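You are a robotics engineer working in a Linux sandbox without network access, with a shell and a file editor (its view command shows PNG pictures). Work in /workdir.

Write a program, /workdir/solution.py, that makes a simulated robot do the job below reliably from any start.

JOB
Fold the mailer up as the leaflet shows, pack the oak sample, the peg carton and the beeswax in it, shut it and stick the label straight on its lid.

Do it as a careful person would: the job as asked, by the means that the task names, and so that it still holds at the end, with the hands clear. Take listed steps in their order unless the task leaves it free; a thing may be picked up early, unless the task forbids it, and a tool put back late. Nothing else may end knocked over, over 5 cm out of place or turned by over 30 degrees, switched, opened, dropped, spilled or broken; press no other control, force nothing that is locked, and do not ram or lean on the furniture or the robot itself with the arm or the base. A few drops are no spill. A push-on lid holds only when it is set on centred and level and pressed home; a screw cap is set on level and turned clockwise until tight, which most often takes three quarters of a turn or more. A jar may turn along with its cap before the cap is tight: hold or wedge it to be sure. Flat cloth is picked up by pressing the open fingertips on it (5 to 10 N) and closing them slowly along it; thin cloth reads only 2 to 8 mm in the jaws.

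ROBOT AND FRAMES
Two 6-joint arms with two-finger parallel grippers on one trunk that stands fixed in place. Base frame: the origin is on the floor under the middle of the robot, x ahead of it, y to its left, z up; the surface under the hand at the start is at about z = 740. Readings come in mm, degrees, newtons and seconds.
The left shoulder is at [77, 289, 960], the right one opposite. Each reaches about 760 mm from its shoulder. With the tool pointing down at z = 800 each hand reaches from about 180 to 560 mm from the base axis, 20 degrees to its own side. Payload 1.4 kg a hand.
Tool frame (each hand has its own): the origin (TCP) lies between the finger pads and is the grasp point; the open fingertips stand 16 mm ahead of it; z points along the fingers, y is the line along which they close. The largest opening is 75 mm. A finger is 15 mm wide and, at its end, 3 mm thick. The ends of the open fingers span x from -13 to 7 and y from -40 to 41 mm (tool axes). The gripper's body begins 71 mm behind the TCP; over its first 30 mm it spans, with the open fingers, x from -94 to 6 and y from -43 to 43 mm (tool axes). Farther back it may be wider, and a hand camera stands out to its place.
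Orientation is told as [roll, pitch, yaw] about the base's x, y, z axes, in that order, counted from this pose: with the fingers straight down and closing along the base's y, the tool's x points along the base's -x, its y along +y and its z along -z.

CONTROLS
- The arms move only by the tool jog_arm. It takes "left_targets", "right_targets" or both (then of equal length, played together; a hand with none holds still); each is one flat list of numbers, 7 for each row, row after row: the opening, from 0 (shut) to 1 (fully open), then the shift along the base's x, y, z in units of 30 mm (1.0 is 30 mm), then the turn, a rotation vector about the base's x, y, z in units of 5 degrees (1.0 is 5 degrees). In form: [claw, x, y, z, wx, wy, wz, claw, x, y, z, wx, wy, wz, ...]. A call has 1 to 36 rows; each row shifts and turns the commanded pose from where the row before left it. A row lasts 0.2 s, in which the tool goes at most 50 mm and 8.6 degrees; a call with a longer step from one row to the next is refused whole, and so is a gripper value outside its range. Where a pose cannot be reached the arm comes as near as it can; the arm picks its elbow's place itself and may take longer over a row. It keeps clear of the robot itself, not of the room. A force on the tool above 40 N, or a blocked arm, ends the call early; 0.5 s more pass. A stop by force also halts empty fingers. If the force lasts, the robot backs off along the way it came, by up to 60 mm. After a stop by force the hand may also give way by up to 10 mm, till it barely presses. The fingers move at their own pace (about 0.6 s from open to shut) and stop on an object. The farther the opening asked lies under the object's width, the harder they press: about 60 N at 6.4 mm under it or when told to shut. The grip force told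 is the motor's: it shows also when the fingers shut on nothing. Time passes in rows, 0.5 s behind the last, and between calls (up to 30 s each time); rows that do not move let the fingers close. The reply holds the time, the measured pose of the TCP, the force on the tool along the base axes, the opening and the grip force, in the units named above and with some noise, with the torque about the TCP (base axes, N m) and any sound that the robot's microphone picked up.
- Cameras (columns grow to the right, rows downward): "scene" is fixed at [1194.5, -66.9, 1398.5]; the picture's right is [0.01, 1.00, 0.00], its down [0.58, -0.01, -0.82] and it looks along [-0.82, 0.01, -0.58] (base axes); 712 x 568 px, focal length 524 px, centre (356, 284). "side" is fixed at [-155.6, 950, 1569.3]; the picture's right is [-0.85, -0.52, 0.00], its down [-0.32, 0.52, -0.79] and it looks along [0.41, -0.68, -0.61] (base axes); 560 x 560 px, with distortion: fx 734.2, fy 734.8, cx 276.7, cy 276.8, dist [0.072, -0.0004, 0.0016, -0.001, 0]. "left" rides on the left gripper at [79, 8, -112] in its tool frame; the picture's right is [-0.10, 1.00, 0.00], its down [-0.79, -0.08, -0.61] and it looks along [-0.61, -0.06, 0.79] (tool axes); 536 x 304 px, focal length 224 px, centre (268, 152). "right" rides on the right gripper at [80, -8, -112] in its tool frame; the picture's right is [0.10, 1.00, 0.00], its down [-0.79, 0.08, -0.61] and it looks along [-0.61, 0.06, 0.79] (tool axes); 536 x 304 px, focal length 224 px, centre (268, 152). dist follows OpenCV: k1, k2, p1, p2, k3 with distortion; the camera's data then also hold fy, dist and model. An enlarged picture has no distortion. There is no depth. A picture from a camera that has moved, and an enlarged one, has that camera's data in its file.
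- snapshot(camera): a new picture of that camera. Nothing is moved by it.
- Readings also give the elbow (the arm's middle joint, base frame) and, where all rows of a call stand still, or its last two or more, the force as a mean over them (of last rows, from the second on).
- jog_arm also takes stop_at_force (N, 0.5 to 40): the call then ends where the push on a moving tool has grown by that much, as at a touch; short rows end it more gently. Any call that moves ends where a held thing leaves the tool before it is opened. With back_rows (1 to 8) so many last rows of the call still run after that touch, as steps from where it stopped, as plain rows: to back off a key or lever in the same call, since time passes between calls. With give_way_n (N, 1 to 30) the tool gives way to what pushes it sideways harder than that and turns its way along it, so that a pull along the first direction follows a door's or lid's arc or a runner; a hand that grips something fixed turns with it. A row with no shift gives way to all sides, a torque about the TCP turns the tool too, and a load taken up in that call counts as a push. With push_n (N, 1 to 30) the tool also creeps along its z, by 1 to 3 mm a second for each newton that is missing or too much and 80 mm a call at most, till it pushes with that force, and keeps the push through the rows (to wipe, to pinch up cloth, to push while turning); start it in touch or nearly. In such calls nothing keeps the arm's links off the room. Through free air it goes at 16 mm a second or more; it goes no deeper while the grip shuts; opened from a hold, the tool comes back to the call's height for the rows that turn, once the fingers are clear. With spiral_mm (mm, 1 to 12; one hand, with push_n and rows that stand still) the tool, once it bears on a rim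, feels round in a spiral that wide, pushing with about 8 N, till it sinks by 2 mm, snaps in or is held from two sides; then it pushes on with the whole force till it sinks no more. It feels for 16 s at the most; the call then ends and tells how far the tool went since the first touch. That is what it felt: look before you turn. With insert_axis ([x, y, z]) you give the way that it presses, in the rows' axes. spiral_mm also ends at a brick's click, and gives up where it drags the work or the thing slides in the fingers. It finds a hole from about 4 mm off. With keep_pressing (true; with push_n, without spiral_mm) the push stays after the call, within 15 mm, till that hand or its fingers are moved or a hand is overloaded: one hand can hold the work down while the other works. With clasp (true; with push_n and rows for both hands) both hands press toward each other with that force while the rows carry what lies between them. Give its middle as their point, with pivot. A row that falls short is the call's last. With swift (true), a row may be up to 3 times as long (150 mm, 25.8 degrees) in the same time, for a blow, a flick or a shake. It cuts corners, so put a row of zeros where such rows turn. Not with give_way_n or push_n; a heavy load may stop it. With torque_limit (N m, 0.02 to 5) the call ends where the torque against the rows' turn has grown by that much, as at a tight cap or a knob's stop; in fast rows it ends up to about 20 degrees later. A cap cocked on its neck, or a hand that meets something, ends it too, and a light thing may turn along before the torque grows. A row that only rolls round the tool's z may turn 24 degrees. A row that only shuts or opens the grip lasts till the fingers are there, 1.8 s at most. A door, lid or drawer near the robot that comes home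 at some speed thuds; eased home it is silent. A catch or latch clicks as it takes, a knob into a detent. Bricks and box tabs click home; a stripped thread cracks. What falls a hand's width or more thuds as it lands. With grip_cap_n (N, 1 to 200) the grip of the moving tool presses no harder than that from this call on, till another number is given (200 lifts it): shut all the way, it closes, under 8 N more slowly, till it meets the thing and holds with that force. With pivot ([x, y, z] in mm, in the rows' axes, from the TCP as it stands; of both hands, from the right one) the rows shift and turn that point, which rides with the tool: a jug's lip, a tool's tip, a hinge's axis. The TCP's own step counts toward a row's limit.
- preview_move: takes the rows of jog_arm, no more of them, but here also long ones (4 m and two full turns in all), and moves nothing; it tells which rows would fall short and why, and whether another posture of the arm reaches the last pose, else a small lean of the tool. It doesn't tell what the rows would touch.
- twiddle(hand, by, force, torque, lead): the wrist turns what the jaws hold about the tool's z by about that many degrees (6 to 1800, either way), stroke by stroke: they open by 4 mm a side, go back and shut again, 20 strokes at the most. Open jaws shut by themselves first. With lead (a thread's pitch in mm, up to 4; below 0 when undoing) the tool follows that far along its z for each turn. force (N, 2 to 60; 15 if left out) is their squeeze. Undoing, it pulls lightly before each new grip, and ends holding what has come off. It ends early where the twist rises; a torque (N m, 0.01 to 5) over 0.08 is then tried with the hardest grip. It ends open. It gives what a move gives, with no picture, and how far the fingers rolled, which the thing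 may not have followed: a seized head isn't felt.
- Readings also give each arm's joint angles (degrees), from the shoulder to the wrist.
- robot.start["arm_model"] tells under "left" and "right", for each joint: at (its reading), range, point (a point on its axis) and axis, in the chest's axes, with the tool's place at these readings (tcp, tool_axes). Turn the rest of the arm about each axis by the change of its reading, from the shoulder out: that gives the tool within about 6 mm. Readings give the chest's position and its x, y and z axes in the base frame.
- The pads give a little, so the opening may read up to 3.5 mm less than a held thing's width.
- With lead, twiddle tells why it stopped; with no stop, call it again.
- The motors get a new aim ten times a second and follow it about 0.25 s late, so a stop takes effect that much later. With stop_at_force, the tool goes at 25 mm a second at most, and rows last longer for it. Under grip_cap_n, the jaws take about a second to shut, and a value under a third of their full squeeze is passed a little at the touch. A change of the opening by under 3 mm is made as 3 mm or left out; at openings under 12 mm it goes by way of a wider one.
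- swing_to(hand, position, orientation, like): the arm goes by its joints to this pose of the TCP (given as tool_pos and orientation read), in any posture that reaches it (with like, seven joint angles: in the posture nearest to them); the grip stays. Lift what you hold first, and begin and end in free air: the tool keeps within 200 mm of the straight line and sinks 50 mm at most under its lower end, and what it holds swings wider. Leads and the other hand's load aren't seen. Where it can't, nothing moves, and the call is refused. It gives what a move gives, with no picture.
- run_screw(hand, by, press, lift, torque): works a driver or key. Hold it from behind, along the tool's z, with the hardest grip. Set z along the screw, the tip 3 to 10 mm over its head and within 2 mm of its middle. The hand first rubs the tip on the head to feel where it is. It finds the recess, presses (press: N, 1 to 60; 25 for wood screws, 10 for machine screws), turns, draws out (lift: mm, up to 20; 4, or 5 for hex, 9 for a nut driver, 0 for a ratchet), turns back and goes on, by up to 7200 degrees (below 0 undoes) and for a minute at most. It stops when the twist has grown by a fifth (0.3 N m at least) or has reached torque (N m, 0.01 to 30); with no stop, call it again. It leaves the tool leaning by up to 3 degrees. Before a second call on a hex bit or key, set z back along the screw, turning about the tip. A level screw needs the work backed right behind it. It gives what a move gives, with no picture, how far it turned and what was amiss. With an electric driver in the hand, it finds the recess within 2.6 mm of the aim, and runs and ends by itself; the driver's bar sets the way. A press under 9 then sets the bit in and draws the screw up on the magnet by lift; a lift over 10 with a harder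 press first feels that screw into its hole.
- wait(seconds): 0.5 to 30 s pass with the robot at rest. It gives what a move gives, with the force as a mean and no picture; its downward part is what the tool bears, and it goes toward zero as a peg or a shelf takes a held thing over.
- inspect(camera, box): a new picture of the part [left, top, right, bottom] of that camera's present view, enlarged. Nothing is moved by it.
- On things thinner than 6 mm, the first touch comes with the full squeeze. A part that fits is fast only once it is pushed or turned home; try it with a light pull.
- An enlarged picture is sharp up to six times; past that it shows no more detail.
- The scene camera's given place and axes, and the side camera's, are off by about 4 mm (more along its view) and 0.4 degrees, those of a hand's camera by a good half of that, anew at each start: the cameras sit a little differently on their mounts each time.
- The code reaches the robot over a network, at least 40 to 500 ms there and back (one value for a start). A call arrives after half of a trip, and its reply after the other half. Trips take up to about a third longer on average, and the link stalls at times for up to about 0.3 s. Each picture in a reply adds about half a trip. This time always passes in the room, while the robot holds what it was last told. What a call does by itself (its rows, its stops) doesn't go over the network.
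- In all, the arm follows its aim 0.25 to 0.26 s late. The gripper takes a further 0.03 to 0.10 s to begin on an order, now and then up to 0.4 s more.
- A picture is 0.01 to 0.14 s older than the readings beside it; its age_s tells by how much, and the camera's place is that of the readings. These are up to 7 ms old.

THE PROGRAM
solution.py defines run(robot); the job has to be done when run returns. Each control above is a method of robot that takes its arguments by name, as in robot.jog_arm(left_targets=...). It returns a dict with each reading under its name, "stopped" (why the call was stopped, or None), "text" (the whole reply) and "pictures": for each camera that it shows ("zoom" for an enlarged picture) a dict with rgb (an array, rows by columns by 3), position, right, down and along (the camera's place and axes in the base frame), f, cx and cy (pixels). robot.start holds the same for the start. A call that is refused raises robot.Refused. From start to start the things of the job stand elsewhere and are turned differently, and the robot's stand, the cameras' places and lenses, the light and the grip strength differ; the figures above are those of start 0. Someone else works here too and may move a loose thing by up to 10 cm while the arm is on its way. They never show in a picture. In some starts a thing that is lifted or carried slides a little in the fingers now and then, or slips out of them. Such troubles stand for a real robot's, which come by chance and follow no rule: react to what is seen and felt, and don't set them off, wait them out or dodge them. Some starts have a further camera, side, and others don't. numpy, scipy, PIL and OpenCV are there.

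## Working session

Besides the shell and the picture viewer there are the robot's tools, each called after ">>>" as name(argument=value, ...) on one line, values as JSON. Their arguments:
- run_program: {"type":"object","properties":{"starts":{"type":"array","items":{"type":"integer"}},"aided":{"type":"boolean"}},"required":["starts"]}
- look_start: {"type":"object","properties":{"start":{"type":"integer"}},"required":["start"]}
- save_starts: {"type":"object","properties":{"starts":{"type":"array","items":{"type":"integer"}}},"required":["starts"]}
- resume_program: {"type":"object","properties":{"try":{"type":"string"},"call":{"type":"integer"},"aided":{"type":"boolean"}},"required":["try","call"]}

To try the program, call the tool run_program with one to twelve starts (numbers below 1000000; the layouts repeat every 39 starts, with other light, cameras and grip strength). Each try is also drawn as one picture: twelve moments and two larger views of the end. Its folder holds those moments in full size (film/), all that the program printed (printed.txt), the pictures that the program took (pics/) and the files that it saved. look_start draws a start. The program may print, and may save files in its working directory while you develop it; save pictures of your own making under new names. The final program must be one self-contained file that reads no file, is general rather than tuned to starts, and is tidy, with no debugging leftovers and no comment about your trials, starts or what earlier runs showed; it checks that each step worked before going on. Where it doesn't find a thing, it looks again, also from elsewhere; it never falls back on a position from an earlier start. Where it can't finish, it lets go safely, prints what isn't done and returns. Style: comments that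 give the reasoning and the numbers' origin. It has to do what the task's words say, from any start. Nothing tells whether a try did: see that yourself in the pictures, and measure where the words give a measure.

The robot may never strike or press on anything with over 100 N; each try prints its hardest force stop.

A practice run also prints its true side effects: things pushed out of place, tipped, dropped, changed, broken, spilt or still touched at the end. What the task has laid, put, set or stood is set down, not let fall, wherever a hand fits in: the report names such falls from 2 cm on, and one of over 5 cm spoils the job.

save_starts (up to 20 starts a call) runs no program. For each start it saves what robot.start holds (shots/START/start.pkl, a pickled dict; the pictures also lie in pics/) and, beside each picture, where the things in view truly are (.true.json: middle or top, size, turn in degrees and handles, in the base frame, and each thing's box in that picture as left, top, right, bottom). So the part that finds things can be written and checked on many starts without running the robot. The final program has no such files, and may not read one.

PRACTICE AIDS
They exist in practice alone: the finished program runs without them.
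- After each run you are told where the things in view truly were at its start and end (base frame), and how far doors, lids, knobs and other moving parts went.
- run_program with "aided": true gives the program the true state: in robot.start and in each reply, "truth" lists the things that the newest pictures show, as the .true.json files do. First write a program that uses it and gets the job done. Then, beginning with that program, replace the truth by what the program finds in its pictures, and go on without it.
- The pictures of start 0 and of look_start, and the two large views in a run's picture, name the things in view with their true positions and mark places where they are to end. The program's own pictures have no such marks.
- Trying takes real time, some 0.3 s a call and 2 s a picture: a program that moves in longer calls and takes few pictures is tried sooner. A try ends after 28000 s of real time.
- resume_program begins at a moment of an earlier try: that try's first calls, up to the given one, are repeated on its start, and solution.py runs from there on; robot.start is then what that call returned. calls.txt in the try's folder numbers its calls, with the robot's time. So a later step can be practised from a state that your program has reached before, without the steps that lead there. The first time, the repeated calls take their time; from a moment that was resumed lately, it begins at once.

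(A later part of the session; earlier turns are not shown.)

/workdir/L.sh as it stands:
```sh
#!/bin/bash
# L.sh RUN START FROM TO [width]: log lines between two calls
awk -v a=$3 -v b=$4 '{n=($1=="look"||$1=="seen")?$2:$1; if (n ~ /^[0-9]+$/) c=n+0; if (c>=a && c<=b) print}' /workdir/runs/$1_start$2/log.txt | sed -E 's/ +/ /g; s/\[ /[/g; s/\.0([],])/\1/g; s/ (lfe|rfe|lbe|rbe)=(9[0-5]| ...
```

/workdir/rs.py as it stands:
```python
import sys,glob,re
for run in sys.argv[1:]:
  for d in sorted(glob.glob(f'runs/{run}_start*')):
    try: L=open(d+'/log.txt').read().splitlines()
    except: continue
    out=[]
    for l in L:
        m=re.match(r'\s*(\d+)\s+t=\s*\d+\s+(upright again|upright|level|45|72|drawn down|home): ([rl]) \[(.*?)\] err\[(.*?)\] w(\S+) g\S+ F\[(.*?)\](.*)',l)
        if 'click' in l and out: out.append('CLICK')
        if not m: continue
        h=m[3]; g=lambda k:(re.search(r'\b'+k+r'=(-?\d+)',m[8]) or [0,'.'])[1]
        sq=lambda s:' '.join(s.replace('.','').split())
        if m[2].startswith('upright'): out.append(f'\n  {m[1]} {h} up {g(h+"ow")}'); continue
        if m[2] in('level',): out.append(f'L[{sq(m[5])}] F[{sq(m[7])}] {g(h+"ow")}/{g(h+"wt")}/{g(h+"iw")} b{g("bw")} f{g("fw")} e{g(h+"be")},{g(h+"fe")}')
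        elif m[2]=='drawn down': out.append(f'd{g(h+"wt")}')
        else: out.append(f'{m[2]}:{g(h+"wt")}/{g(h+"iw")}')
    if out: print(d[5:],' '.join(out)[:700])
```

View /workdir/tmp/m.png

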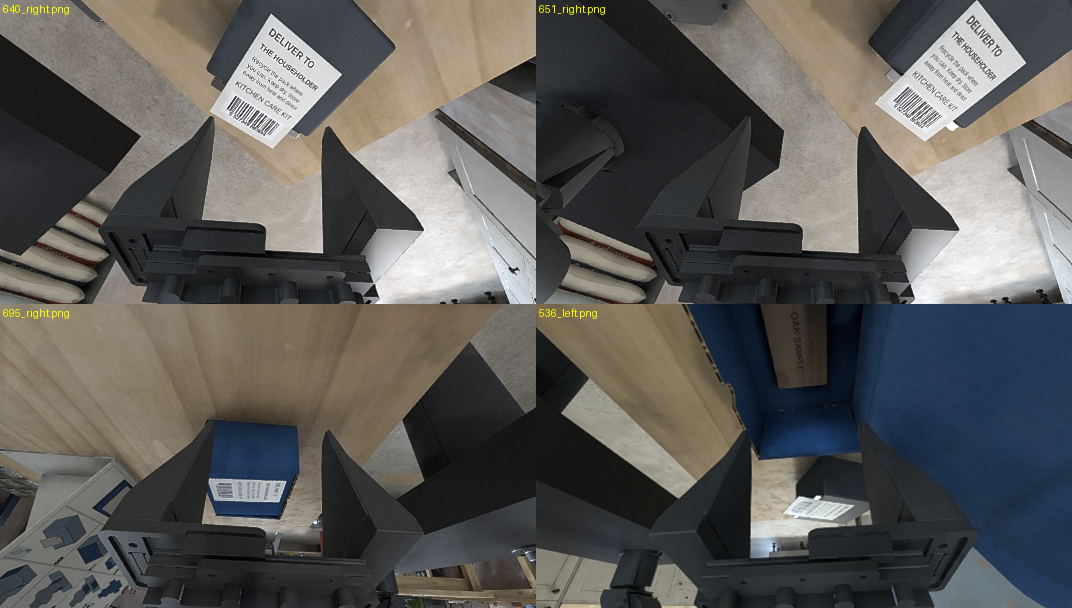

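```bash
cd /workdir && sed -i 's/| cut -c1-/| grep -v "^ [0-9]* \\[(.stops so far" | cut -c1-/' L.sh; python3 rs.py 061 | cut -c1-150 | grep -v "^061\|l up" ; ./L.sh 061 36 345 440 150
```

```text
  351 r up 82 L[2 4 0] F[1 1 3] 90/80/12 b. f88 e90,90 45:98/40 72:98/58 CLICK d80 home:84/95 
  412 r up 84 L[3 0 -5] F[3 0 4] 90/85/12 b. f89 e90,90 45:98/42 72:98/56 CLICK d81 home:89/90 
  357 r up 85 L[4 2 -2] F[1 1 3] 90/82/12 b. f90 e90,90 45:98/39 72:98/58 CLICK d80 home:86/94 
  379 r up 83 L[6 3 -4] F[2 0 3] 90/85/11 b. f90 e91,90 45:98/42 72:98/56 CLICK d80 home:83/97 
  424 r up 85 L[5 -1 -3] F[2 1 3] 90/83/12 b. f90 e90,90 45:98/37 72:98/59 CLICK d80 home:91/89 
  386 r up 84 L[1 3 -3] F[0 1 4] 90/82/12 b. f89 e91,90 45:98/40 72:98/56 CLICK 
  367 r up 83 L[2 3 -3] F[0 1 4] 90/82/12 b. f. e91,90 45:98/39 72:98/56 
  344 r up 83 L[1 5 -2] F[1 1 4] 90/82/12 b. f89 e90,90 45:97/43 72:98/60 CLICK d80 home:84/95 
  385 r up 83 L[5 3 -3] F[2 1 2] 90/84/12 b. f88 e91,90 45:98/41 72:98/57 CLICK d81 home:81/98 
  368 r up 83 L[4 2 -1] F[1 1 2] 90/81/12 b. f. e90,90 45:98/42 72:98/57 CLICK d80 home:80/99 
  331 r up 83 L[1 3 -2] F[0 1 3] 89/83/12 b. f. e90,90 45:98/46 72:98/56 CLICK d80 home:80/99 
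346 t=514 alone: l [-89 33 65] err[-2 -3 -2] w67.3 g0 F[-2 -2 18] M=386,-8,741,-83,0 low=18 bw=92 li=-31
 look 348 262/354 [382.4 -7.8 -83. ] fr=49 ba=93 li=-30 ro=18 lo=19 | M=386,-8,741,-83,0 low=18 bw=92 li=-31
351 t=522 pinched: r [89 -58 63] err[0 -1 -3] w3.0 g4 F[2 -1 3] M=386,-8,741,-83,0 low=18 row=17 fw=48
352 t=524 front: r [92 -6 43] err[4 6 -1] w3.0 g4 F[1 -6 3] M=388,-9,741,-82,0 row=17 low=18 fw=90
353 t=526 up: r [91 -8 38] err[2 4 0] w3.0 g6 F[1 2 10] M=388,-9,741,-82,0 row=17 low=18 fw=91
354 t=527 both: l [-90 0 64] err[-4 -3 -2] w67.3 g0 F[2 4 20] M=388,-9,741,-82,0 row=17 low=18 fw=91
358 t=534 alone: l [-91 0 64] err[-4 -3 -3] w67.3 g0 F[2 3 19] M=388,-9,742,-82,0 low=18 bw=92 fw=91
359 t=535 closed: l [-90 2 64] err[-4 -1 -3] w63.4 g1 F[1 2 19] M=388,-9,742,-82,0 low=18 bw=92 fw=92
360 t=536 spread: l [-91 2 65] err[-4 -1 -2] w69.3 g0 F[0 2 20] M=388,-9,742,-82,0 low=18 bw=89 fw=90
 look 362 213/329 [384. -8.2 -81.6] fr=90 ba=90 li=-30 ro=18 lo=19 | M=388,-9,742,-82,0 low=18 bw=89 fw=90
367 t=547 upright: r [92 -9 133] err[-3 3 4] w74.6 g0 F[1 -4 0] M=388,-9,743,-82,1 riw=7 lbe=87 rwt=7 low=18 row=83
368 t=550 level: r [36 -16 72] err[2 3 -3] w71.0 g0 F[0 1 4] M=388,-9,741,-82,0 rwt=82 riw=12 row=90 lbe=87 low=18
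369 t=552 45: r [55 -15 40] err[5 4 0] w49.2 g0 F[1 -3 4] M=388,-9,741,-82,0 row=89 rwt=98 riw=39 lbe=87 low=18 fw=90
370 t=553 72: r [66 -15 34] err[-3 4 4] w27.7 g0 F[2 -5 3] M=388,-9,741,-82,0 riw=56 row=89 rwt=98 lbe=87 low=18 fw=90
371 t=555 pinched 0: r [84 -15 31] err[-5 4 0] w21.4 g15 F[2 -3 3] M=388,-9,741,-82,0 riw=64 row=89 rwt=98 lbe=87 low=18 fw=90
372 t=557 pinched 13: r [87 -16 32] err[-1 3 1] w14.9 g26 F[-7 5 2] M=388,-9,741,-82,0 riw=99 row=89 rwt=74 lbe=87 low=18
373 t=559 pinched 13: r [87 -16 32] err[-1 3 1] w14.9 g53 F[-6 5 3] M=388,-9,741,-82,0 riw=99 row=89 rwt=74 lbe=87 low=18
 374 ['stopped in row 6 (left hand): the force on the tool passed its limit at 40 N (the readings are from after the stop); the commanded pose is now 
TROUBLE raise the walls and roll the right side stopped in row 6 (left hand): the force on the tool passed its limit at 40 N (the readings are from af
 look 384 259/375 [387.5 -10.6 -81.6] fr=82 ba=84 li=-29 ro=79 rt=80 ri=80 lo=19 | M=389,-10,741,-82,0 rwt=73 low=18 row=90 riw=106
387 t=582 pinched: l [-89 20 53] err[0 -1 0] w2.0 g53 F[-1 1 0] M=389,-9,743,-82,1 low=18 bw=83 fw=83 rwt=74 li=-28
388 t=584 back 63: l [-90 19 -1] err[-1 1 -1] w2.0 g54 F[-5 -10 6] M=395,-9,764,-82,22 low=18 bw=83 fw=83 rwt=74
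 look 390 79/311 [390.8 -5.7 -82.5] fr=82 ba=61 li=-29 ro=79 rt=80 ri=80 lo=19 | M=395,-9,764,-82,22 low=18 bw=83 fw=83 rwt=74
 look 390 66/310 [392.6 -1.4 -84.3] fr=82 ba=61 li=-29 ro=79 rt=80 ri=80 lo=19 | M=395,-9,764,-82,22 low=18 bw=83 fw=83 rwt=74
 look 390 62/312 [392.6 -0.6 -84.6] fr=82 ba=61 li=-29 ro=79 rt=80 ri=80 lo=19 | M=395,-9,764,-82,22 low=18 bw=83 fw=83 rwt=74
 look 390 65/310 [392.8 -1.6 -84.3] fr=82 ba=61 li=-29 ro=79 rt=80 ri=80 lo=19 | M=395,-9,764,-82,22 low=18 bw=83 fw=83 rwt=74
395 t=596 pinched: r [91 45 66] err[3 1 3] w8.6 g53 F[1 -4 0] M=394,-8,764,-82,22 rwt=73 riw=107 row=90 low=18
TROUBLE raise the walls and roll the right side the card is not in the jaws
 look 403 310/485 [387. -8.3 -82.4] fr=82 ba=80 li=-28 ro=87 rt=90 ri=90 lo=19 | M=389,-8,741,-82,0 rwt=70 low=18 row=90 riw=109
== raise the walls and roll the right side done at call 404 t=611
408 t=617 holds: r [84 1 71] err[-3 -2 -2] w67.7 g0 F[6 3 22] M=389,-8,741,-82,0 rwt=69 riw=109 row=90 bw=82 fw=82
410 t=624 upright: l [-90 -11 133] err[5 1 4] w74.9 g0 F[-3 -2 1] M=389,-8,741,-82,0 rwt=69 liw=6 riw=109 row=90 lwt=7 low=85
411 t=627 level: l [-36 -18 76] err[-1 1 1] w71.0 g0 F[-2 2 5] M=389,-8,741,-82,0 rwt=69 lwt=77 liw=14 low=90 riw=109 row=90
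412 t=628 45: l [-56 -18 38] err[-6 1 -2] w50.2 g1 F[-4 -4 3] M=389,-8,741,-82,0 rwt=69 low=89 liw=62 lwt=82 riw=109 row=90
413 t=630 72: l [-65 -18 34] err[4 1 3] w25.4 g1 F[-4 -4 2] M=389,-8,741,-82,0 rwt=69 liw=77 low=89 lwt=81 riw=109 row=90
414 t=632 pinched 0: l [-85 -18 31] err[3 1 0] w16.2 g14 F[-2 -2 4] M=389,-8,741,-82,0 rwt=69 liw=94 low=90 lwt=76 riw=109 row=90
415 t=634 pinched 13: l [-89 -19 32] err[-1 0 1] w14.9 g28 F[8 4 2] M=388,-5,741,-82,0 rwt=69 liw=112 low=90 lwt=62 riw=109 row=90
416 t=636 pinched 13: l [-90 -19 32] err[-1 0 1] w14.5 g52 F[9 3 4] M=388,-5,741,-82,0 rwt=69 liw=112 low=90 lwt=62 riw=109 row=90
417 t=638 pinched 0: l [-95 -20 31] err[-7 -1 0] w8.6 g53 F[-7 -3 3] M=387,-1,741,-82,0 rwt=69 liw=110 low=90 lwt=71 riw=109 row=90
420 t=643 drawn down: l [-97 -21 27] err[-9 -2 1] w11.9 g11 F[-4 1 18] M=387,-1,741,-82,0 rwt=69 liw=109 low=90 lwt=71 riw=109 row=90
423 t=649 pinched 18: l [-113 -24 24] err[-25 -5 -7] w13.5 g53 F[10 3 5] M=379,18,741,-82,0 rwt=70 low=90 liw=119 lwt=56 riw=108 row=90
424 t=652 pinched 0: l [-113 -25 31] err[-24 -6 0] w8.6 g53 F[-10 -3 5] M=379,18,746,-82,3 rwt=69 liw=110 low=90 lwt=70 riw=108 row=90
427 t=657 drawn down: l [-116 -27 21] err[-28 -8 -5] w15.5 g10 F[-7 1 16] M=379,18,741,-82,0 rwt=70 low=90 liw=109 lwt=71 riw=108 row=90
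430 t=662 pinched 8: l [-112 -26 23] err[-24 -7 -8] w8.6 g52 F[4 4 0] M=380,17,741,-82,0 rwt=69 low=90 liw=119 lwt=61 riw=108 row=90
433 t=667 drawn down: l [-115 -28 20] err[-26 -9 -6] w15.2 g11 F[-8 -1 16] M=379,16,741,-81,0 rwt=70 low=90 liw=110 lwt=70 riw=108 row=90
436 t=672 pinched 0: l [-110 -27 25] err[-22 -8 -6] w8.9 g52 F[-3 -1 0] M=380,16,744,-81,2 rwt=69 low=90 liw=114 lwt=66 riw=108 row=90
439 t=677 drawn down: l [-114 -28 18] err[-25 -9 -8] w14.9 g12 F[-8 0 14] M=380,15,741,-81,0 rwt=69 low=90 liw=110 lwt=70 riw=108 row=90
```

```bash
cd /workdir && grep "lies" runs/061_start3/log.txt | cut -c1-200; ./L.sh 061 3 345 380 170; grep -c "pushed\|stroke" runs/061_start3/log.txt;  ./L.sh 061 3 100 200 130 | grep look | awk 'NR%2==0' | cut -c1-90
```

```text
lies {'ears': array([ 316.8,   30.8, -108.8]), 'box': array([364.8, -99.3, -80.5]), 'lid': array([390. ,   4.7, -90.1])} 8.794467750736827
349 t=528 pinched: r [89 106 45] err[1 -1 1] w2.0 g55 F[2 0 1] M=327,29,741,-108,0
352 t=533 dragged: r [125 202 46] err[-26 -38 6] w8.8 g55 F[-3 -8 5] M=416,-16,774,-115,14 rlw=13 bw=-10 li=9 row=6 rwt=5 riw=4
 look 359 19/791 [388.1 -84.3 -89.9] | M=423,-17,742,-117,0 rbe=82
 look 359 24/749 [383.2 -86.9 -92. ] | M=423,-17,742,-117,0 rbe=82
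 look 359 31/777 [400.8 -117.4 -82.1] | M=423,-17,742,-117,0 rbe=82
 look 359 503/713 [411.2 -13.1 -117. ] | M=423,-17,742,-117,0 rbe=82
TROUBLE crease the right flap the mailer has been moved
 look 365 633/801 [410.2 -14. -117. ] | M=423,-17,742,-117,0 rbe=82
368 t=561 pinched: r [88 108 46] err[0 2 1] w2.0 g55 F[-1 0 2] M=424,-16,742,-117,0
371 t=566 dragged: r [93 117 47] err[-18 -40 7] w8.5 g55 F[-5 -6 4] M=419,-16,772,-116,12 rlw=12 bw=-9 li=9 row=5 rwt=4 riw=3
 look 378 22/752 [380.5 -83.3 -90.3] | M=423,-16,742,-117,0 rbe=85
 look 378 22/749 [379.2 -79.1 -90.5] | M=423,-16,742,-117,0 rbe=85
 look 378 36/779 [403. -112.1 -79.5] | M=423,-16,742,-117,0 rbe=85
 look 378 511/718 [411.8 -12.3 -117.3] | M=423,-16,742,-117,0 rbe=85
TROUBLE crease the right flap the mailer has been moved
21
 look 111 315/530 [418.4 -87.9 -96.5] | M=427,-91,742,-96,0 
 look 123 302/521 [416. -87.9 -96.5] | M=427,-91,742,-96,0 
 look 136 308/528 [413.7 -87.8 -96.5] | M=426,-90,742,-96,0 
 look 150 318/532 [412.7 -79.1 -97.9] | M=426,-82,742,-98,0 
 look 165 495/712 [428.6 -4.5 -123.3] | M=441,-7,742,-123,0 
 look 179 522/724 [385. 34.1 -132. ] | M=397,32,742,-132,0 
 look 193 541/725 [332.4 24.1 -126.3] | M=344,21,742,-126,0 
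```

```bash
cd /workdir && cat src/i_push.py
```

```text
# ---------------------------------------------------------------- bringing the mailer to where it can be worked on
# A lie is the mailer's x, y and yaw. In the plans for pushes, places and turns are complex numbers.

# Where the blank's friction acts and its radius of gyration, from the area of its panels.
FRICTION_MIDDLE, FRICTION_RADIUS = 50j, 165.0
LIE_SCALE = np.array([1, 1, np.radians(FRICTION_RADIUS)])
# Edges of the right half that a fingertip can push on, with their inward normals.
PUSH_SITES = [(236, -1), (207 + 54j, -1j), (207 - 54j, 1j), (45 - 127.5j, 1j), (144 - 86j, -1),
              (144 + 86j, -1), (141 + 197j, -1), (131 + 117.5j, -0.47 - 0.88j), (77 + 268j, -1), (40 + 305j, -1j)]
PUSHES = np.array([(site, normal, normal * heading(slant), travel)
                   for site, normal in PUSH_SITES + [(-np.conj(site), -np.conj(normal)) for site, normal in PUSH_SITES]
                   for slant in (-18, 0, 18) for travel in (10, 18, 28, 40, 54, 70, 88, 108)])
RUN_UP = 19.0


def lying(lie):
    return shift(lie[0], lie[1], TABLE) @ spin(Z, lie[2])


def pushed(site, force, travel):
    """The blank's shift and turn, in its own frame, while a fingertip that sticks at `site` travels so far."""
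    rate = (np.conj(site - FRICTION_MIDDLE) * force).imag / FRICTION_RADIUS ** 2 + 1e-9
    turn = np.exp(1j * rate * travel / np.abs(force + 1j * rate * (site - FRICTION_MIDDLE)))
    return (force - 1j * rate * FRICTION_MIDDLE) * (turn - 1) / (1j * rate), turn


def apart(place, turn, lie):
    """About how far the blank's points are from where they would be in a lie."""
    return np.hypot(np.abs(place - flat(lie) + (turn - heading(lie[2])) * FRICTION_MIDDLE),
                    FRICTION_RADIUS * np.angle(turn / heading(lie[2])))


class Pusher(Carrier):
    def lie(self):
        return self.world.x[self.world.at["mailer"]]

    def short_of(self, goal):
        change = goal - self.lie()
        return np.r_[change[:2], (change[2] + 180) % 360 - 180]

    def reach(self, hand, places):
        """By how many mm an upright hand's places on the table are within its reach and clear of the crossbar."""
        distance = np.abs(places - flat(self.arms[hand].chain.points[0]))
        return np.min([505 - distance, distance - 215, places.real - 232, SIDE[hand] * places.imag + 90], 0)

    def next_push(self, goal):
        """How near to the goal the best series of pushes in a beam search gets, and its first push. A push counts
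        as 8 mm, which is about what its outcome is off."""
        site, normal, force, travel = PUSHES.T
        for_blank, for_hand = self.room.plan(8, 12), self.room.plan(32, 65)
        outline = flat(EDGE_POINT[EDGE_CUT][::7])
        place, turn = flat(self.lie()[None]), heading(self.lie()[2:])
        # What is too near already may stay so, but get no nearer.
        least = min(for_blank(place + turn * outline).min() - 1, 0)
        first, best = None, (np.inf, np.inf, None)
        for depth in range(7):
            p, r = place[:, None], turn[:, None]
            lies = [(p + r * step, r * spun) for step, spun in (pushed(site, force, travel.real * k) for k in (0.5, 1))]
            tips = np.array([p + r * (site - RUN_UP * normal)] + [p2 + r2 * (site - 7 * normal) for p2, r2 in lies])
            fine = (np.max([self.reach(hand, tips).min(0) for hand in HANDS], 0) > 0) & (for_hand(tips).min(0) > 0)
            parent, action = np.nonzero(fine & (np.abs(lies[1][0].real - 360) < 105))
            fine = np.min([for_blank(p2[parent, action, None] + r2[parent, action, None] * outline).min(1)
                           for p2, r2 in lies], 0) >= least
            parent, action = parent[fine], action[fine]
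            if len(parent) == 0:
                break
            place, turn = (part[parent, action] for part in lies[1])
            left = apart(place, turn, goal)
            # Of series that end alike, the one whose first push gains most is the least hurt by a surprise.
            first = np.c_[action, left] if first is None else first[parent]
            cost = np.maximum(left, 8) + 0.12 * first[:, 1] + 8 * depth
            order = np.argsort(cost)
            if cost[order[0]] < best[0]:
                best = cost[order[0]], left[order[0]], PUSHES[int(first[order[0], 0])]
            if left[order[0]] < 8:
                break
            cells = np.round(np.c_[place.real, place.imag, np.angle(turn) * FRICTION_RADIUS][order] / 14)
            kept = order[np.sort(np.unique(cells, axis=0, return_index=True)[1])[:120]]
            place, turn, first = place[kept], turn[kept], first[kept]
        return best[1:]

    def stroke_along(self, tips, z, lean, down, lie):
        """Draws the shut fingertips along places at the height z, pressing `down`, and looks whether the lie is reached."""
        hand = max(HANDS, key=lambda hand: self.reach(hand, tips).min())
        # The camera points outward, as far as the wrist turns.
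        camera = SIDE[hand] * max(90, SIDE[hand] * bearing(tips.mean() - flat(self.arms[hand].chain.points[0])) + 80)
        ways = np.gradient(tips) / np.abs(np.gradient(tips))
        path = [touch(solid(tip, z), -Z, camera, solid(lean, 0), 0, solid(2.5 * way, -down)) for tip, way in zip(tips, ways)]
        start, end = path[0].but(force=NOTHING), path[-1].but(force=NOTHING).moved(shift(*solid(-6 * ways[-1], 4)))
        self.stand_by(OTHER[hand])
        self.travel(hand, start.moved(shift(z=5)), 95, within=2.5)
        self.push(50, 1, **{hand: [start.but(force=-(down + 1) * Z)]})
        self.push(60, 1, **{hand: path[1:]})
        self.go(**{hand: [end, end.moved(shift(z=110))]}); self.say(f'stroke {hand} {z} {tips[0]:.0f} -> {lie}')
        self.world.reset(self.world.at["mailer"], lie, (3, 3, 1))
        self.survey((), 12 + abs(tips[-1] - tips[0]) / 3, (hand, "scene"))

    def push_blank(self, goal):
        left, push = self.next_push(goal)
        if left > 25 and self.lie()[0] > 375:
            return self.draw_nearer()
        self.require(push is not None, "no edge of the blank can be pushed")
        (site, normal, force, travel), place, turn = push, flat(self.lie()), heading(self.lie()[2])
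        step, spun = pushed(site, force, np.linspace(0, travel.real, 5))
        # The 4 degrees of lean keep the fingertip from riding up on the card.
        self.stroke_along(place + turn * np.r_[site - RUN_UP * normal, step + spun * (site - 7 * normal)], TABLE, 4 * turn * normal, 2,
                          solid(place + turn * step[-1], bearing(turn * spun[-1])))

    def draw_nearer(self):
        """For a blank whose far edges are out of reach: fingertips pressed on it take it along, if only by jerks."""
        spots = flat(self.lie()) + heading(self.lie()[2]) * np.array([128, -128, 70, -70, 93j, -93j])
        tips = max((spot - np.linspace(0, 90, 4) for spot in spots), key=lambda tips: max(self.reach(hand, tips).min() for hand in HANDS))
        self.stroke_along(tips, TABLE + CARD, -6, 5, self.lie() - (70, 0, 0))
```

```bash
cd /workdir && wc -l src/* && cat mk.sh && cat src/a_geo.py src/b_see.py
```

```text
   215 src/a_geo.py
   211 src/b_see.py
   151 src/c_world.py
   237 src/d_move.py
   156 src/e_work.py
   157 src/f_find.py
   251 src/g_room.py
   134 src/h_carry.py
   115 src/i_push.py
   327 src/j_fold.py
   157 src/k_shut.py
   148 src/l_label.py
    95 src/m_plan.py
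   154 src/n_job.py
    98 src/y_dev.py
     2 src/z_exp.py
  2608 total
#!/bin/bash
# usage: mk.sh [experiment file] -> solution.py
cd /workdir; cat src/[a-y]_*.py ${1:-src/z_exp.py} > solution.py; python3 -m py_compile solution.py
import re
from collections import namedtuple
from contextlib import suppress
from functools import partial

import cv2
import numpy as np
from scipy.optimize import minimize
from scipy.spatial.distance import cdist
from scipy.spatial.transform import Rotation

X, Y, Z = np.eye(3)
TABLE = 740.0
CARD = 3.0
HANDS = ("left", "right")


# ---------------------------------------------------------------- poses (4 x 4, mm and degrees)

def unit(v):
    return np.asarray(v, float) / np.linalg.norm(v)


def pose(R, p):
    T = np.eye(4)
    T[:3, :3], T[:3, 3] = R, p
    return T


def shift(x=0.0, y=0.0, z=0.0):
    return pose(np.eye(3), (x, y, z))


def spin(axis, degrees, about=(0, 0, 0)):
    """A turn about the line through `about` along the unit vector `axis`."""
    x, y, z = axis
    K = np.array([[0, -z, y], [z, 0, -x], [-y, x, 0]])
    R = np.eye(3) + np.sin(np.radians(degrees)) * K + (1 - np.cos(np.radians(degrees))) * K @ K
    return pose(R, about - R @ about)


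def nudge(six, about):
    """A turn by the rotation vector six[3:] about a point, then a shift by six[:3]."""
    angle = np.linalg.norm(six[3:])
    return shift(*six[:3]) @ spin(six[3:] / max(angle, 1e-12), angle, about)


def between(A, B):
    """The shift and the rotation vector that take pose A to pose B."""
    return np.r_[B[:3, 3] - A[:3, 3], Rotation.from_matrix(B[:3, :3] @ A[:3, :3].T).as_rotvec(degrees=True)]


def inverse(T):
    return pose(T[:3, :3].T, -T[:3, :3].T @ T[:3, 3])


def apply(T, points):
    return np.asarray(points, float) @ T[:3, :3].T + T[:3, 3]


def cos(degrees):
    return np.cos(np.radians(degrees))


def sin(degrees):
    return np.sin(np.radians(degrees))


# ---------------------------------------------------------------- the blank

def mirrored(half):
    return half + [(-u, v) for u, v in reversed(half)]


def blank_panels():
    """name -> (parent, point on the crease, crease axis, outline), as the blank lies flat."""
    notch = [(11 * cos(a), -127.5 + 11 * sin(a)) for a in (70, 35, 0)]
    corner = [(55 + 22 * cos(a), 283 + 22 * sin(a)) for a in (0, 22, 45, 68, 90)]
    panels = {
        "floor": (None, (0, 0), X, mirrored([(93.2, -59), (93.2, 59)])),
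        "front": ("floor", (0, -59), -X, mirrored(notch + [(90.3, -127.5), (90.3, -59)])),
        "back": ("floor", (0, 59), X, mirrored([(90.3, 59), (90.3, 128)])),
        "lid": ("back", (0, 128), X, mirrored([(82.4, 128), (82.4, 243)])),
        "tuck": ("lid", (0, 243), X, mirrored([(77, 243)] + corner)),
    }
    ear = [(90, 62), (141, 62), (144, 65), (144, 110.5), (119, 124), (90, 125.3)]
    one_side = {
        "front ear": ("front", 90, [(u, -v) for u, v in ear]),
        "back ear": ("back", 90, ear),
        "outer": ("floor", 93.2, [(93.2, -60.2), (162.3, -60.2), (162.3, 60.2), (93.2, 60.2)]),
        "top": ("outer", 162.3, [(162.3, -56.3), (169.2, -56), (169.2, 56), (162.3, 56.3)]),
        "inner": ("top", 169.2, [(169.2, -56), (235.3, -52.8), (235.3, 52.8), (169.2, 56)]),
        "wing": ("lid", 81.7, [(81.7, 130.5), (91, 131.4), (99.3, 134.6), (111.2, 142.7), (124, 155.2),
                               (136.6, 171.6), (141, 179.4), (141, 214.5), (81.7, 236)]),
    }
    for side, s in (("right", 1), ("left", -1)):
        for name, (parent, crease, outline) in one_side.items():
            parent = f"{side} {parent}" if parent in one_side else parent
            panels[f"{side} {name}"] = (parent, (s * crease, 0), -s * Y, [(s * u, v) for u, v in outline])
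    return {name: (parent, np.array([*at, CARD / 2]), axis, np.array([(u, v, CARD / 2) for u, v in outline]))
            for name, (parent, at, axis, outline) in panels.items()}


PANELS = blank_panels()
CREASES = list(PANELS)[1:]


def panel_frames(floor, angles):
    """name -> the pose that carries the flat blank's coordinates to where that panel is."""
    frames = {"floor": floor}
    for name in CREASES:
        parent, at, axis, _ = PANELS[name]
        frames[name] = frames[parent] @ spin(axis, angles.get(name, 0.0), at)
    return frames


def lineage(name):
    """The creases between the floor and a panel."""
    return [] if name == "floor" else lineage(PANELS[name][0]) + [name]


def panel_map():
    """Which panel (counted from 1) each square millimetre of the flat blank belongs to."""
    owner = np.zeros((640, 640), np.uint8)
    for k, (_, _, _, outline) in enumerate(PANELS.values()):
        cv2.fillPoly(owner, [np.round((outline[:, :2] + 320) * 8).astype(np.int32)], k + 1, shift=3)
    return owner


OWNER = panel_map()


def owner_at(points):
    ij = np.clip(np.nan_to_num(points[..., :2]) + 320.5, 0, 639).astype(int)
    return OWNER[ij[..., 1], ij[..., 0]]


def edge_samples():
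    """A point every 4 mm round each panel: its panel, place and outward normal, and whether the edge is cut."""
    panel, points, normals = [], [], []
    for k, (_, _, _, outline) in enumerate(PANELS.values()):
        following = np.roll(outline, -1, 0)
        sense = np.sign(np.cross(outline, following)[:, 2].sum())
        for a, b in zip(outline, following):
            n = max(1, int(np.linalg.norm(b - a) / 4))
            panel += [k] * n
            points += [a + (b - a) * (i + 0.5) / n for i in range(n)]
            normals += [sense * np.cross(unit(b - a), Z)] * n
    panel, points, normals = np.array(panel), np.array(points), np.array(normals)
    cut = np.ones(len(panel), bool)
    for k, (parent, at, axis, _) in enumerate(PANELS.values()):
        if parent:
            on_crease = np.linalg.norm(np.cross(points - at, axis), axis=1) < 1
            beside = owner_at(points + 2 * normals) == k + 1
            cut &= ~(on_crease & ((panel == k) | beside))
    return panel, points, normals, cut


EDGE_PANEL, EDGE_POINT, EDGE_NORMAL, EDGE_CUT = edge_samples()


def card_points(frames):
    T = np.array(list(frames.values()))[EDGE_PANEL]
    return np.einsum("nij,nj->ni", T[:, :3, :3], EDGE_POINT) + T[:, :3, 3]


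# ---------------------------------------------------------------- kinematics

REAL_JOINTS = [0, 1, 3, 4, 5, 6]


class Chain:
    """Kinematics of one arm, from the table in robot.start."""

    def __init__(self, start, hand):
        model = start["arm_model"][hand]
        chest = pose(np.array(start["chest axes"], float).T, start["chest position"])
        self.at = np.array(model["at"])[REAL_JOINTS]
        # The model is a degree or two off, and the elbow is unsteady near 14 degrees, where the arm is straight.
        self.limits = np.array(model["range"], float)[REAL_JOINTS] + (2.5, -2.5)
        self.limits[2, 0] = 22
        self.points = apply(chest, np.array(model["point"])[REAL_JOINTS])
        self.axes = np.array([unit(chest[:3, :3] @ a) for a in np.array(model["axis"])[REAL_JOINTS]])
        self.tool = chest @ pose(Rotation.from_matrix(np.array(model["tool_axes"]).T).as_matrix(), model["tcp"])

    def forward(self, q):
        """The tool's pose, and each joint's point and axis."""
        T, points, axes = np.eye(4), np.zeros((6, 3)), np.zeros((6, 3))
        for k in range(6):
            points[k], axes[k] = T[:3, :3] @ self.points[k] + T[:3, 3], T[:3, :3] @ self.axes[k]
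            T = T @ spin(self.axes[k], q[k] - self.at[k], self.points[k])
        return T @ self.tool, points, axes

    def jacobian(self, q):
        """mm and degrees at the TCP for each degree of each joint."""
        tool, points, axes = self.forward(q)
        return np.vstack([np.radians(np.cross(axes, tool[:3, 3] - points)).T, axes.T])

    def solve(self, tool, q):
        """The joint angles for a pose, sought from q on. Where a joint's range ends, the place is kept before the turn."""
        def newton(turn, free):
            weight = np.repeat([1, turn], 3)
            A = J * weight[:, None] * free
            return np.linalg.solve(A.T @ A + 0.05 * np.eye(6), A.T @ (miss * weight))

        for _ in range(40):
            miss, J = between(self.forward(q)[0], tool), self.jacobian(q)
            step = newton(4, True)
            free = np.where(step < 0, q > self.limits[:, 0], q < self.limits[:, 1])
            if not free.all():
                step = newton(1, free)
            q = np.clip(q + step / max(1, np.abs(step).max() / 20), *self.limits.T)
            if np.abs(step).max() < 0.1:
                break
        return q


# ---------------------------------------------------------------- pictures

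def balanced(rgb):
    """Takes out a camera's colour cast: the wooden table gets 0.68 of its red as blue, the card 2.2 times."""
    red, green, blue = rgb[::3, ::3].reshape(-1, 3).T + 1
    tints = []
    for ratio, kind in ((0.68, (red > 1.2 * blue) & (red > 70) & (green > 0.75 * red) & (green < 0.97 * red)),
                        (2.2, (blue > 1.65 * red) & (blue > 55) & (green > 1.25 * red))):
        if kind.mean() > 0.03:
            tints.append(np.median(blue[kind] / red[kind]) / ratio)
    tint = np.clip(np.mean(tints), 0.8, 1.25) if tints else 1.0
    return rgb * np.float32([tint ** 0.5, 1, tint ** -0.5])


class View:
    """A picture with its camera."""

    def __init__(self, picture):
        self.rgb = balanced(np.asarray(picture["rgb"]).astype(np.float32))
        axes = np.array([picture["right"], picture["down"], picture["along"]], float).T
        self.told = pose(Rotation.from_matrix(axes).as_matrix(), picture["position"])
        self.camera = self.told
        self.f = np.array([picture["f"], picture.get("fy", picture["f"])])
        self.centre = np.array([picture["cx"], picture["cy"]]) - 0.5
        self.dist = picture.get("dist")
        self.size = np.array(self.rgb.shape[1::-1])

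    def project(self, points):
        d = apply(inverse(self.camera), points)
        xy = d[..., :2] / np.maximum(d[..., 2:], 1e-3)
        if self.dist is not None:
            k1, k2, p1, p2, k3 = self.dist
            x, y = xy[..., 0], xy[..., 1]
            r2 = np.minimum(x * x + y * y, 2.0)
            k = 1 + r2 * (k1 + r2 * (k2 + r2 * k3))
            xy = np.stack([x * k + 2 * p1 * x * y + p2 * (r2 + 2 * x * x),
                           y * k + 2 * p2 * x * y + p1 * (r2 + 2 * y * y)], -1)
        return xy * self.f + self.centre

    def depth(self, points):
        return (np.asarray(points, float) - self.camera[:3, 3]) @ self.camera[:3, 2]

    def shows(self, points, margin=0):
        p = self.project(points)
        return (self.depth(points) > 30) & np.all((p >= margin) & (p <= self.size - 1 - margin), -1)


def pick(image, pixels):
    """The image's values at a table of pixels; not a number outside of it."""
    p = np.clip(pixels, -99, 9999).astype(np.float32)
    return cv2.remap(image, p[..., 0], p[..., 1], cv2.INTER_LINEAR,
                     borderMode=cv2.BORDER_CONSTANT, borderValue=(np.nan,) * 3)


def robust_step(J, misses, width, prior, start):
    """Least squares that pays little heed to misses far over `width`; `prior` pulls start + step to zero."""
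    step = np.zeros(len(start))
    for _ in range(6):
        weight = 1 / (1 + ((misses - J @ step) / width) ** 2) ** 2 / (2 * width) ** 2
        information = J.T @ (J * weight[:, None]) + prior
        step = np.linalg.solve(information, J.T @ (weight * misses) - prior @ start)
    return step, information


def nominal_mount(hand):
    s = 1 if hand == "left" else -1
    axes = [[-0.0975 * s, 0.9952, 0], [-0.7871, -0.077 * s, -0.612], [-0.6091, -0.0597 * s, 0.7908]]
    return pose(Rotation.from_matrix(np.array(axes).T).as_matrix(), (79.5, 7.75 * s, -111.35))


# A finger's outline as its camera sees it, in tool axes with y counted from the pad.
FINGER_BACK = [(6, y, z) for y, z in ((2.67, 14), (3.01, 12), (3.35, 10), (3.89, 7), (4.42, 4), (5.14, 0), (5.84, -4),
                                      (6.55, -8), (7.51, -12), (9.15, -16), (10.83, -20), (12.51, -24), (14.18, -28))]
FINGER_PAD = [(x, 0, z) for x, z in ((-8.12, 13), (-9.93, 11), (-12.52, 8), (-16.12, 4), (-19.13, 0), (-21.68, -4),
                                     (-24.24, -8), (-26.82, -12), (-29.42, -16), (-31.94, -20))]
FINGER_END = [(6, 1.5, 15.49)]


def find_mount(view, hand):
    """Where the camera truly sits in the tool's frame, from the outline of the dark, fully open fingers."""
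    nominal = nominal_mount(hand)
    bright = view.rgb.max(2)
    lines = [(np.array(line) + 37.5 * Y) * (1, s, 1) for s in (1, -1) for line in (FINGER_BACK, FINGER_PAD, FINGER_END)]
    view.camera = nominal
    normals = []
    for line, sense in zip(lines, (1, -1, 0, -1, 1, 0)):
        across = np.gradient(view.project(line), axis=0)[:, ::-1] * (1, -1) if sense else np.array([[0, -1.0]])
        normals += [unit(a) * (sense * np.sign(a[0]) or 1) for a in across]
    points, normals = np.concatenate(lines), np.array(normals)

    def pixels(error):
        view.camera = nudge(error, nominal[:3, 3]) @ nominal
        return view.project(points)

    error = np.zeros(6)
    for reach in (14, 12, 8, 4, 2):
        p = pixels(error)
        steps = np.arange(-reach - 3, reach + 3.1, 0.5)
        line = pick(bright, p[:, None] + normals[:, None] * steps[:, None])
        rise = line[:, 4:] - line[:, :-4]
        contrast = rise / (line[:, :-4] + 15)
        near = contrast[:, 3:-3].argmax(1)[:, None] + np.arange(7)
        weight = np.maximum(np.take_along_axis(rise, near, 1), 1e-3) ** 2
        misses = (weight * steps[near + 2]).sum(1) / weight.sum(1)
        J = np.stack([((pixels(error + e / 20) - p) * normals).sum(1) * 20 for e in np.eye(6)], 1)
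        clear = contrast.max(1) > 0.15
        error = error + robust_step(J[clear], misses[clear], reach / 8,
                                    np.diag(np.array([3, 3, 3, 0.2, 0.2, 0.2]) ** -2), error)[0]
    return nudge(error, nominal[:3, 3]) @ nominal, np.mean(clear & (np.abs(misses) < 0.6))


def hand_mask(view, tool, width):
    """The part of a picture that a gripper covers."""
    mask = np.zeros(view.size[::-1], np.uint8)
    blade = np.array([(7, -1, 17), (7, 4, 17), (-8, -1, 17), (7, 10, -12), (7, 31, -62), (-57, -1, -26), (7, -1, -62),
                      (-98, -1, -44), (-98, 28, -62), (-98, -1, -62)]) + width / 2 * Y
    body = [(x, y, z) for x in (7, -98) for y in (-56, 56) for z in (-60, -100)]
    for part in (blade, blade * (1, -1, 1), body):
        points = apply(tool, part)
        if view.depth(points).min() > 5:
            hull = cv2.convexHull(np.round(np.clip(view.project(points), -3000, 3000)).astype(np.int32))
            cv2.fillConvexPoly(mask, hull, 1)
    return mask


def card_votes(view):
    """At half size: 1 where a view shows blue card, -1 where it shows wood, 0 where the robot may be in the way."""
    red, _, blue = cv2.resize(view.rgb, None, fx=0.5, fy=0.5, interpolation=cv2.INTER_AREA).transpose(2, 0, 1)
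    return (blue > 1.45 * red + 3).astype(np.float32) - (red > 1.2 * blue + 3)


def silhouette(view, frames, shape):
    """The half-size pixels that the blank covers."""
    mask = np.zeros(shape, np.uint8)
    for name, frame in frames.items():
        corners = apply(frame, PANELS[name][3])
        if view.depth(corners).min() > 10:
            cv2.fillPoly(mask, [np.round(view.project(corners) * 4 - 2).astype(np.int32)], 1, shift=3)
    return mask


def first_card(frames, eye, points):
    """How far beyond each point the ray from the eye first meets the blank (mm; below 0 in front of it)."""
    nearest = np.full(len(points), np.inf)
    for k, frame in enumerate(frames.values()):
        back = inverse(frame)
        origin, rays = apply(back, eye), (points - eye) @ back[:3, :3].T
        t = (CARD / 2 - origin[2]) / np.where(np.abs(rays[:, 2]) < 1e-6, 1e-6, rays[:, 2])
        hit = (t > 0) & (owner_at(origin + rays * t[:, None]) == k + 1)
        nearest[hit] = np.minimum(nearest[hit], t[hit])
    return (nearest - 1) * np.linalg.norm(points - eye, axis=1)


class Edges:
    """The blank's edges that a view should show, and where it does show them."""

    def __init__(self, view, frames, hidden):
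        eye = view.camera[:3, 3]
        T = np.array(list(frames.values()))[EDGE_PANEL]
        middle = card_points(frames)
        out = np.einsum("nij,nj->ni", T[:, :3, :3], EDGE_NORMAL)
        sight = (eye - middle) / np.linalg.norm(eye - middle, axis=1, keepdims=True)
        facing = (sight * T[:, :3, 2]).sum(1)
        points = middle + T[:, :3, 2] * np.sign(facing)[:, None] * CARD / 2
        across = np.cross(np.cross(T[:, :3, 2], out), sight)
        across /= np.maximum(np.linalg.norm(across, axis=1, keepdims=True), 1e-9)
        across *= np.sign((across * out).sum(1))[:, None]
        scale = view.f[0] / np.maximum(view.depth(points), 1)
        # Against more card an edge shows only by its brown cut face, if that is over a pixel wide.
        gap = np.maximum(3.5, 2.5 / scale)[:, None]
        bare = np.isinf(first_card(frames, eye, points + across * gap))
        cut_width = -CARD * np.sign(facing) * (across * T[:, :3, 2]).sum(1) * scale
        keep = view.shows(points, 4) & (np.abs(facing) > 0.17) & (first_card(frames, eye, points) > -4)
        keep &= bare | (EDGE_CUT & (cut_width > 1.2))
        pixels = view.project(points)
        ij = np.clip(np.round(pixels), 0, view.size - 1).astype(int)
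        keep &= hidden[ij[:, 1], ij[:, 0]] == 0
        self.panel, self.points, self.bare = EDGE_PANEL[keep], points[keep], bare[keep]
        self.pixels = pixels[keep]
        along = view.project(self.points + np.cross(T[keep, :3, 2], out[keep]) / 10) - self.pixels
        normal = along[:, ::-1] * (1, -1) / np.maximum(np.linalg.norm(along, axis=1, keepdims=True), 1e-9)
        # Pixels along the normal for each millimetre that a point moves along x, y and z.
        slope = np.stack([((view.project(self.points + e / 10) - self.pixels) * normal).sum(1) * 10 for e in (X, Y, Z)], 1)
        sense = np.sign((slope * across[keep]).sum(1))[:, None]
        self.normal, self.scale = normal * sense, np.linalg.norm(slope, axis=1)
        self.across = slope * sense / self.scale[:, None]

    def search(self, view, reach):
        """For each point, how many mm outward the nearest end of the blue lies, and whether there is one in reach."""
        n = int(min(self.scale.max() * reach, 100)) + 8
        steps = np.arange(-n, n + 1)
        line = pick(view.rgb, self.pixels[:, None] + self.normal[:, None] * steps[:, None])
        # Wood and cut edges have 0.68 of their red as blue, so this is near zero on both.
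        blue = line[..., 2] - 0.68 * line[..., 0]
        card = line[..., 2] > 1.45 * line[..., 0] + 3
        warm = line[..., 0] > 1.12 * line[..., 2] + 2
        k = np.arange(3, len(steps) - 7)
        level = np.where(self.bare, 0.5, 0.62)[:, None] * (blue[:, k - 2] + blue[:, k - 3]) / 2
        edge = card[:, k - 2] & card[:, k - 3] & (blue[:, k] >= level) & (blue[:, k + 1] < level)
        # Grey beyond an edge is the robot in front of the card; but behind the raised lid there may be anything.
        warm |= ~card & (self.bare & (self.points[:, 2] > TABLE + 100))[:, None]
        edge &= np.where(self.bare[:, None], warm[:, k + 2] | warm[:, k + 4] | warm[:, k + 7],
                         warm[:, k + 1] | warm[:, k + 2] | card[:, k + 4] | card[:, k + 7])
        distance = np.where(edge, np.abs(steps[k] + 0.5), np.inf)
        best, rows = distance.argmin(1), np.arange(len(distance))
        a, b = blue[rows, k[best]], blue[rows, k[best] + 1]
        offset = steps[k[best]] + (a - level[rows, best]) / np.maximum(a - b, 1e-3)
        found = distance.min(1) < np.maximum(self.scale * reach, 2)
        return np.where(found, offset, 0) / self.scale, found
```

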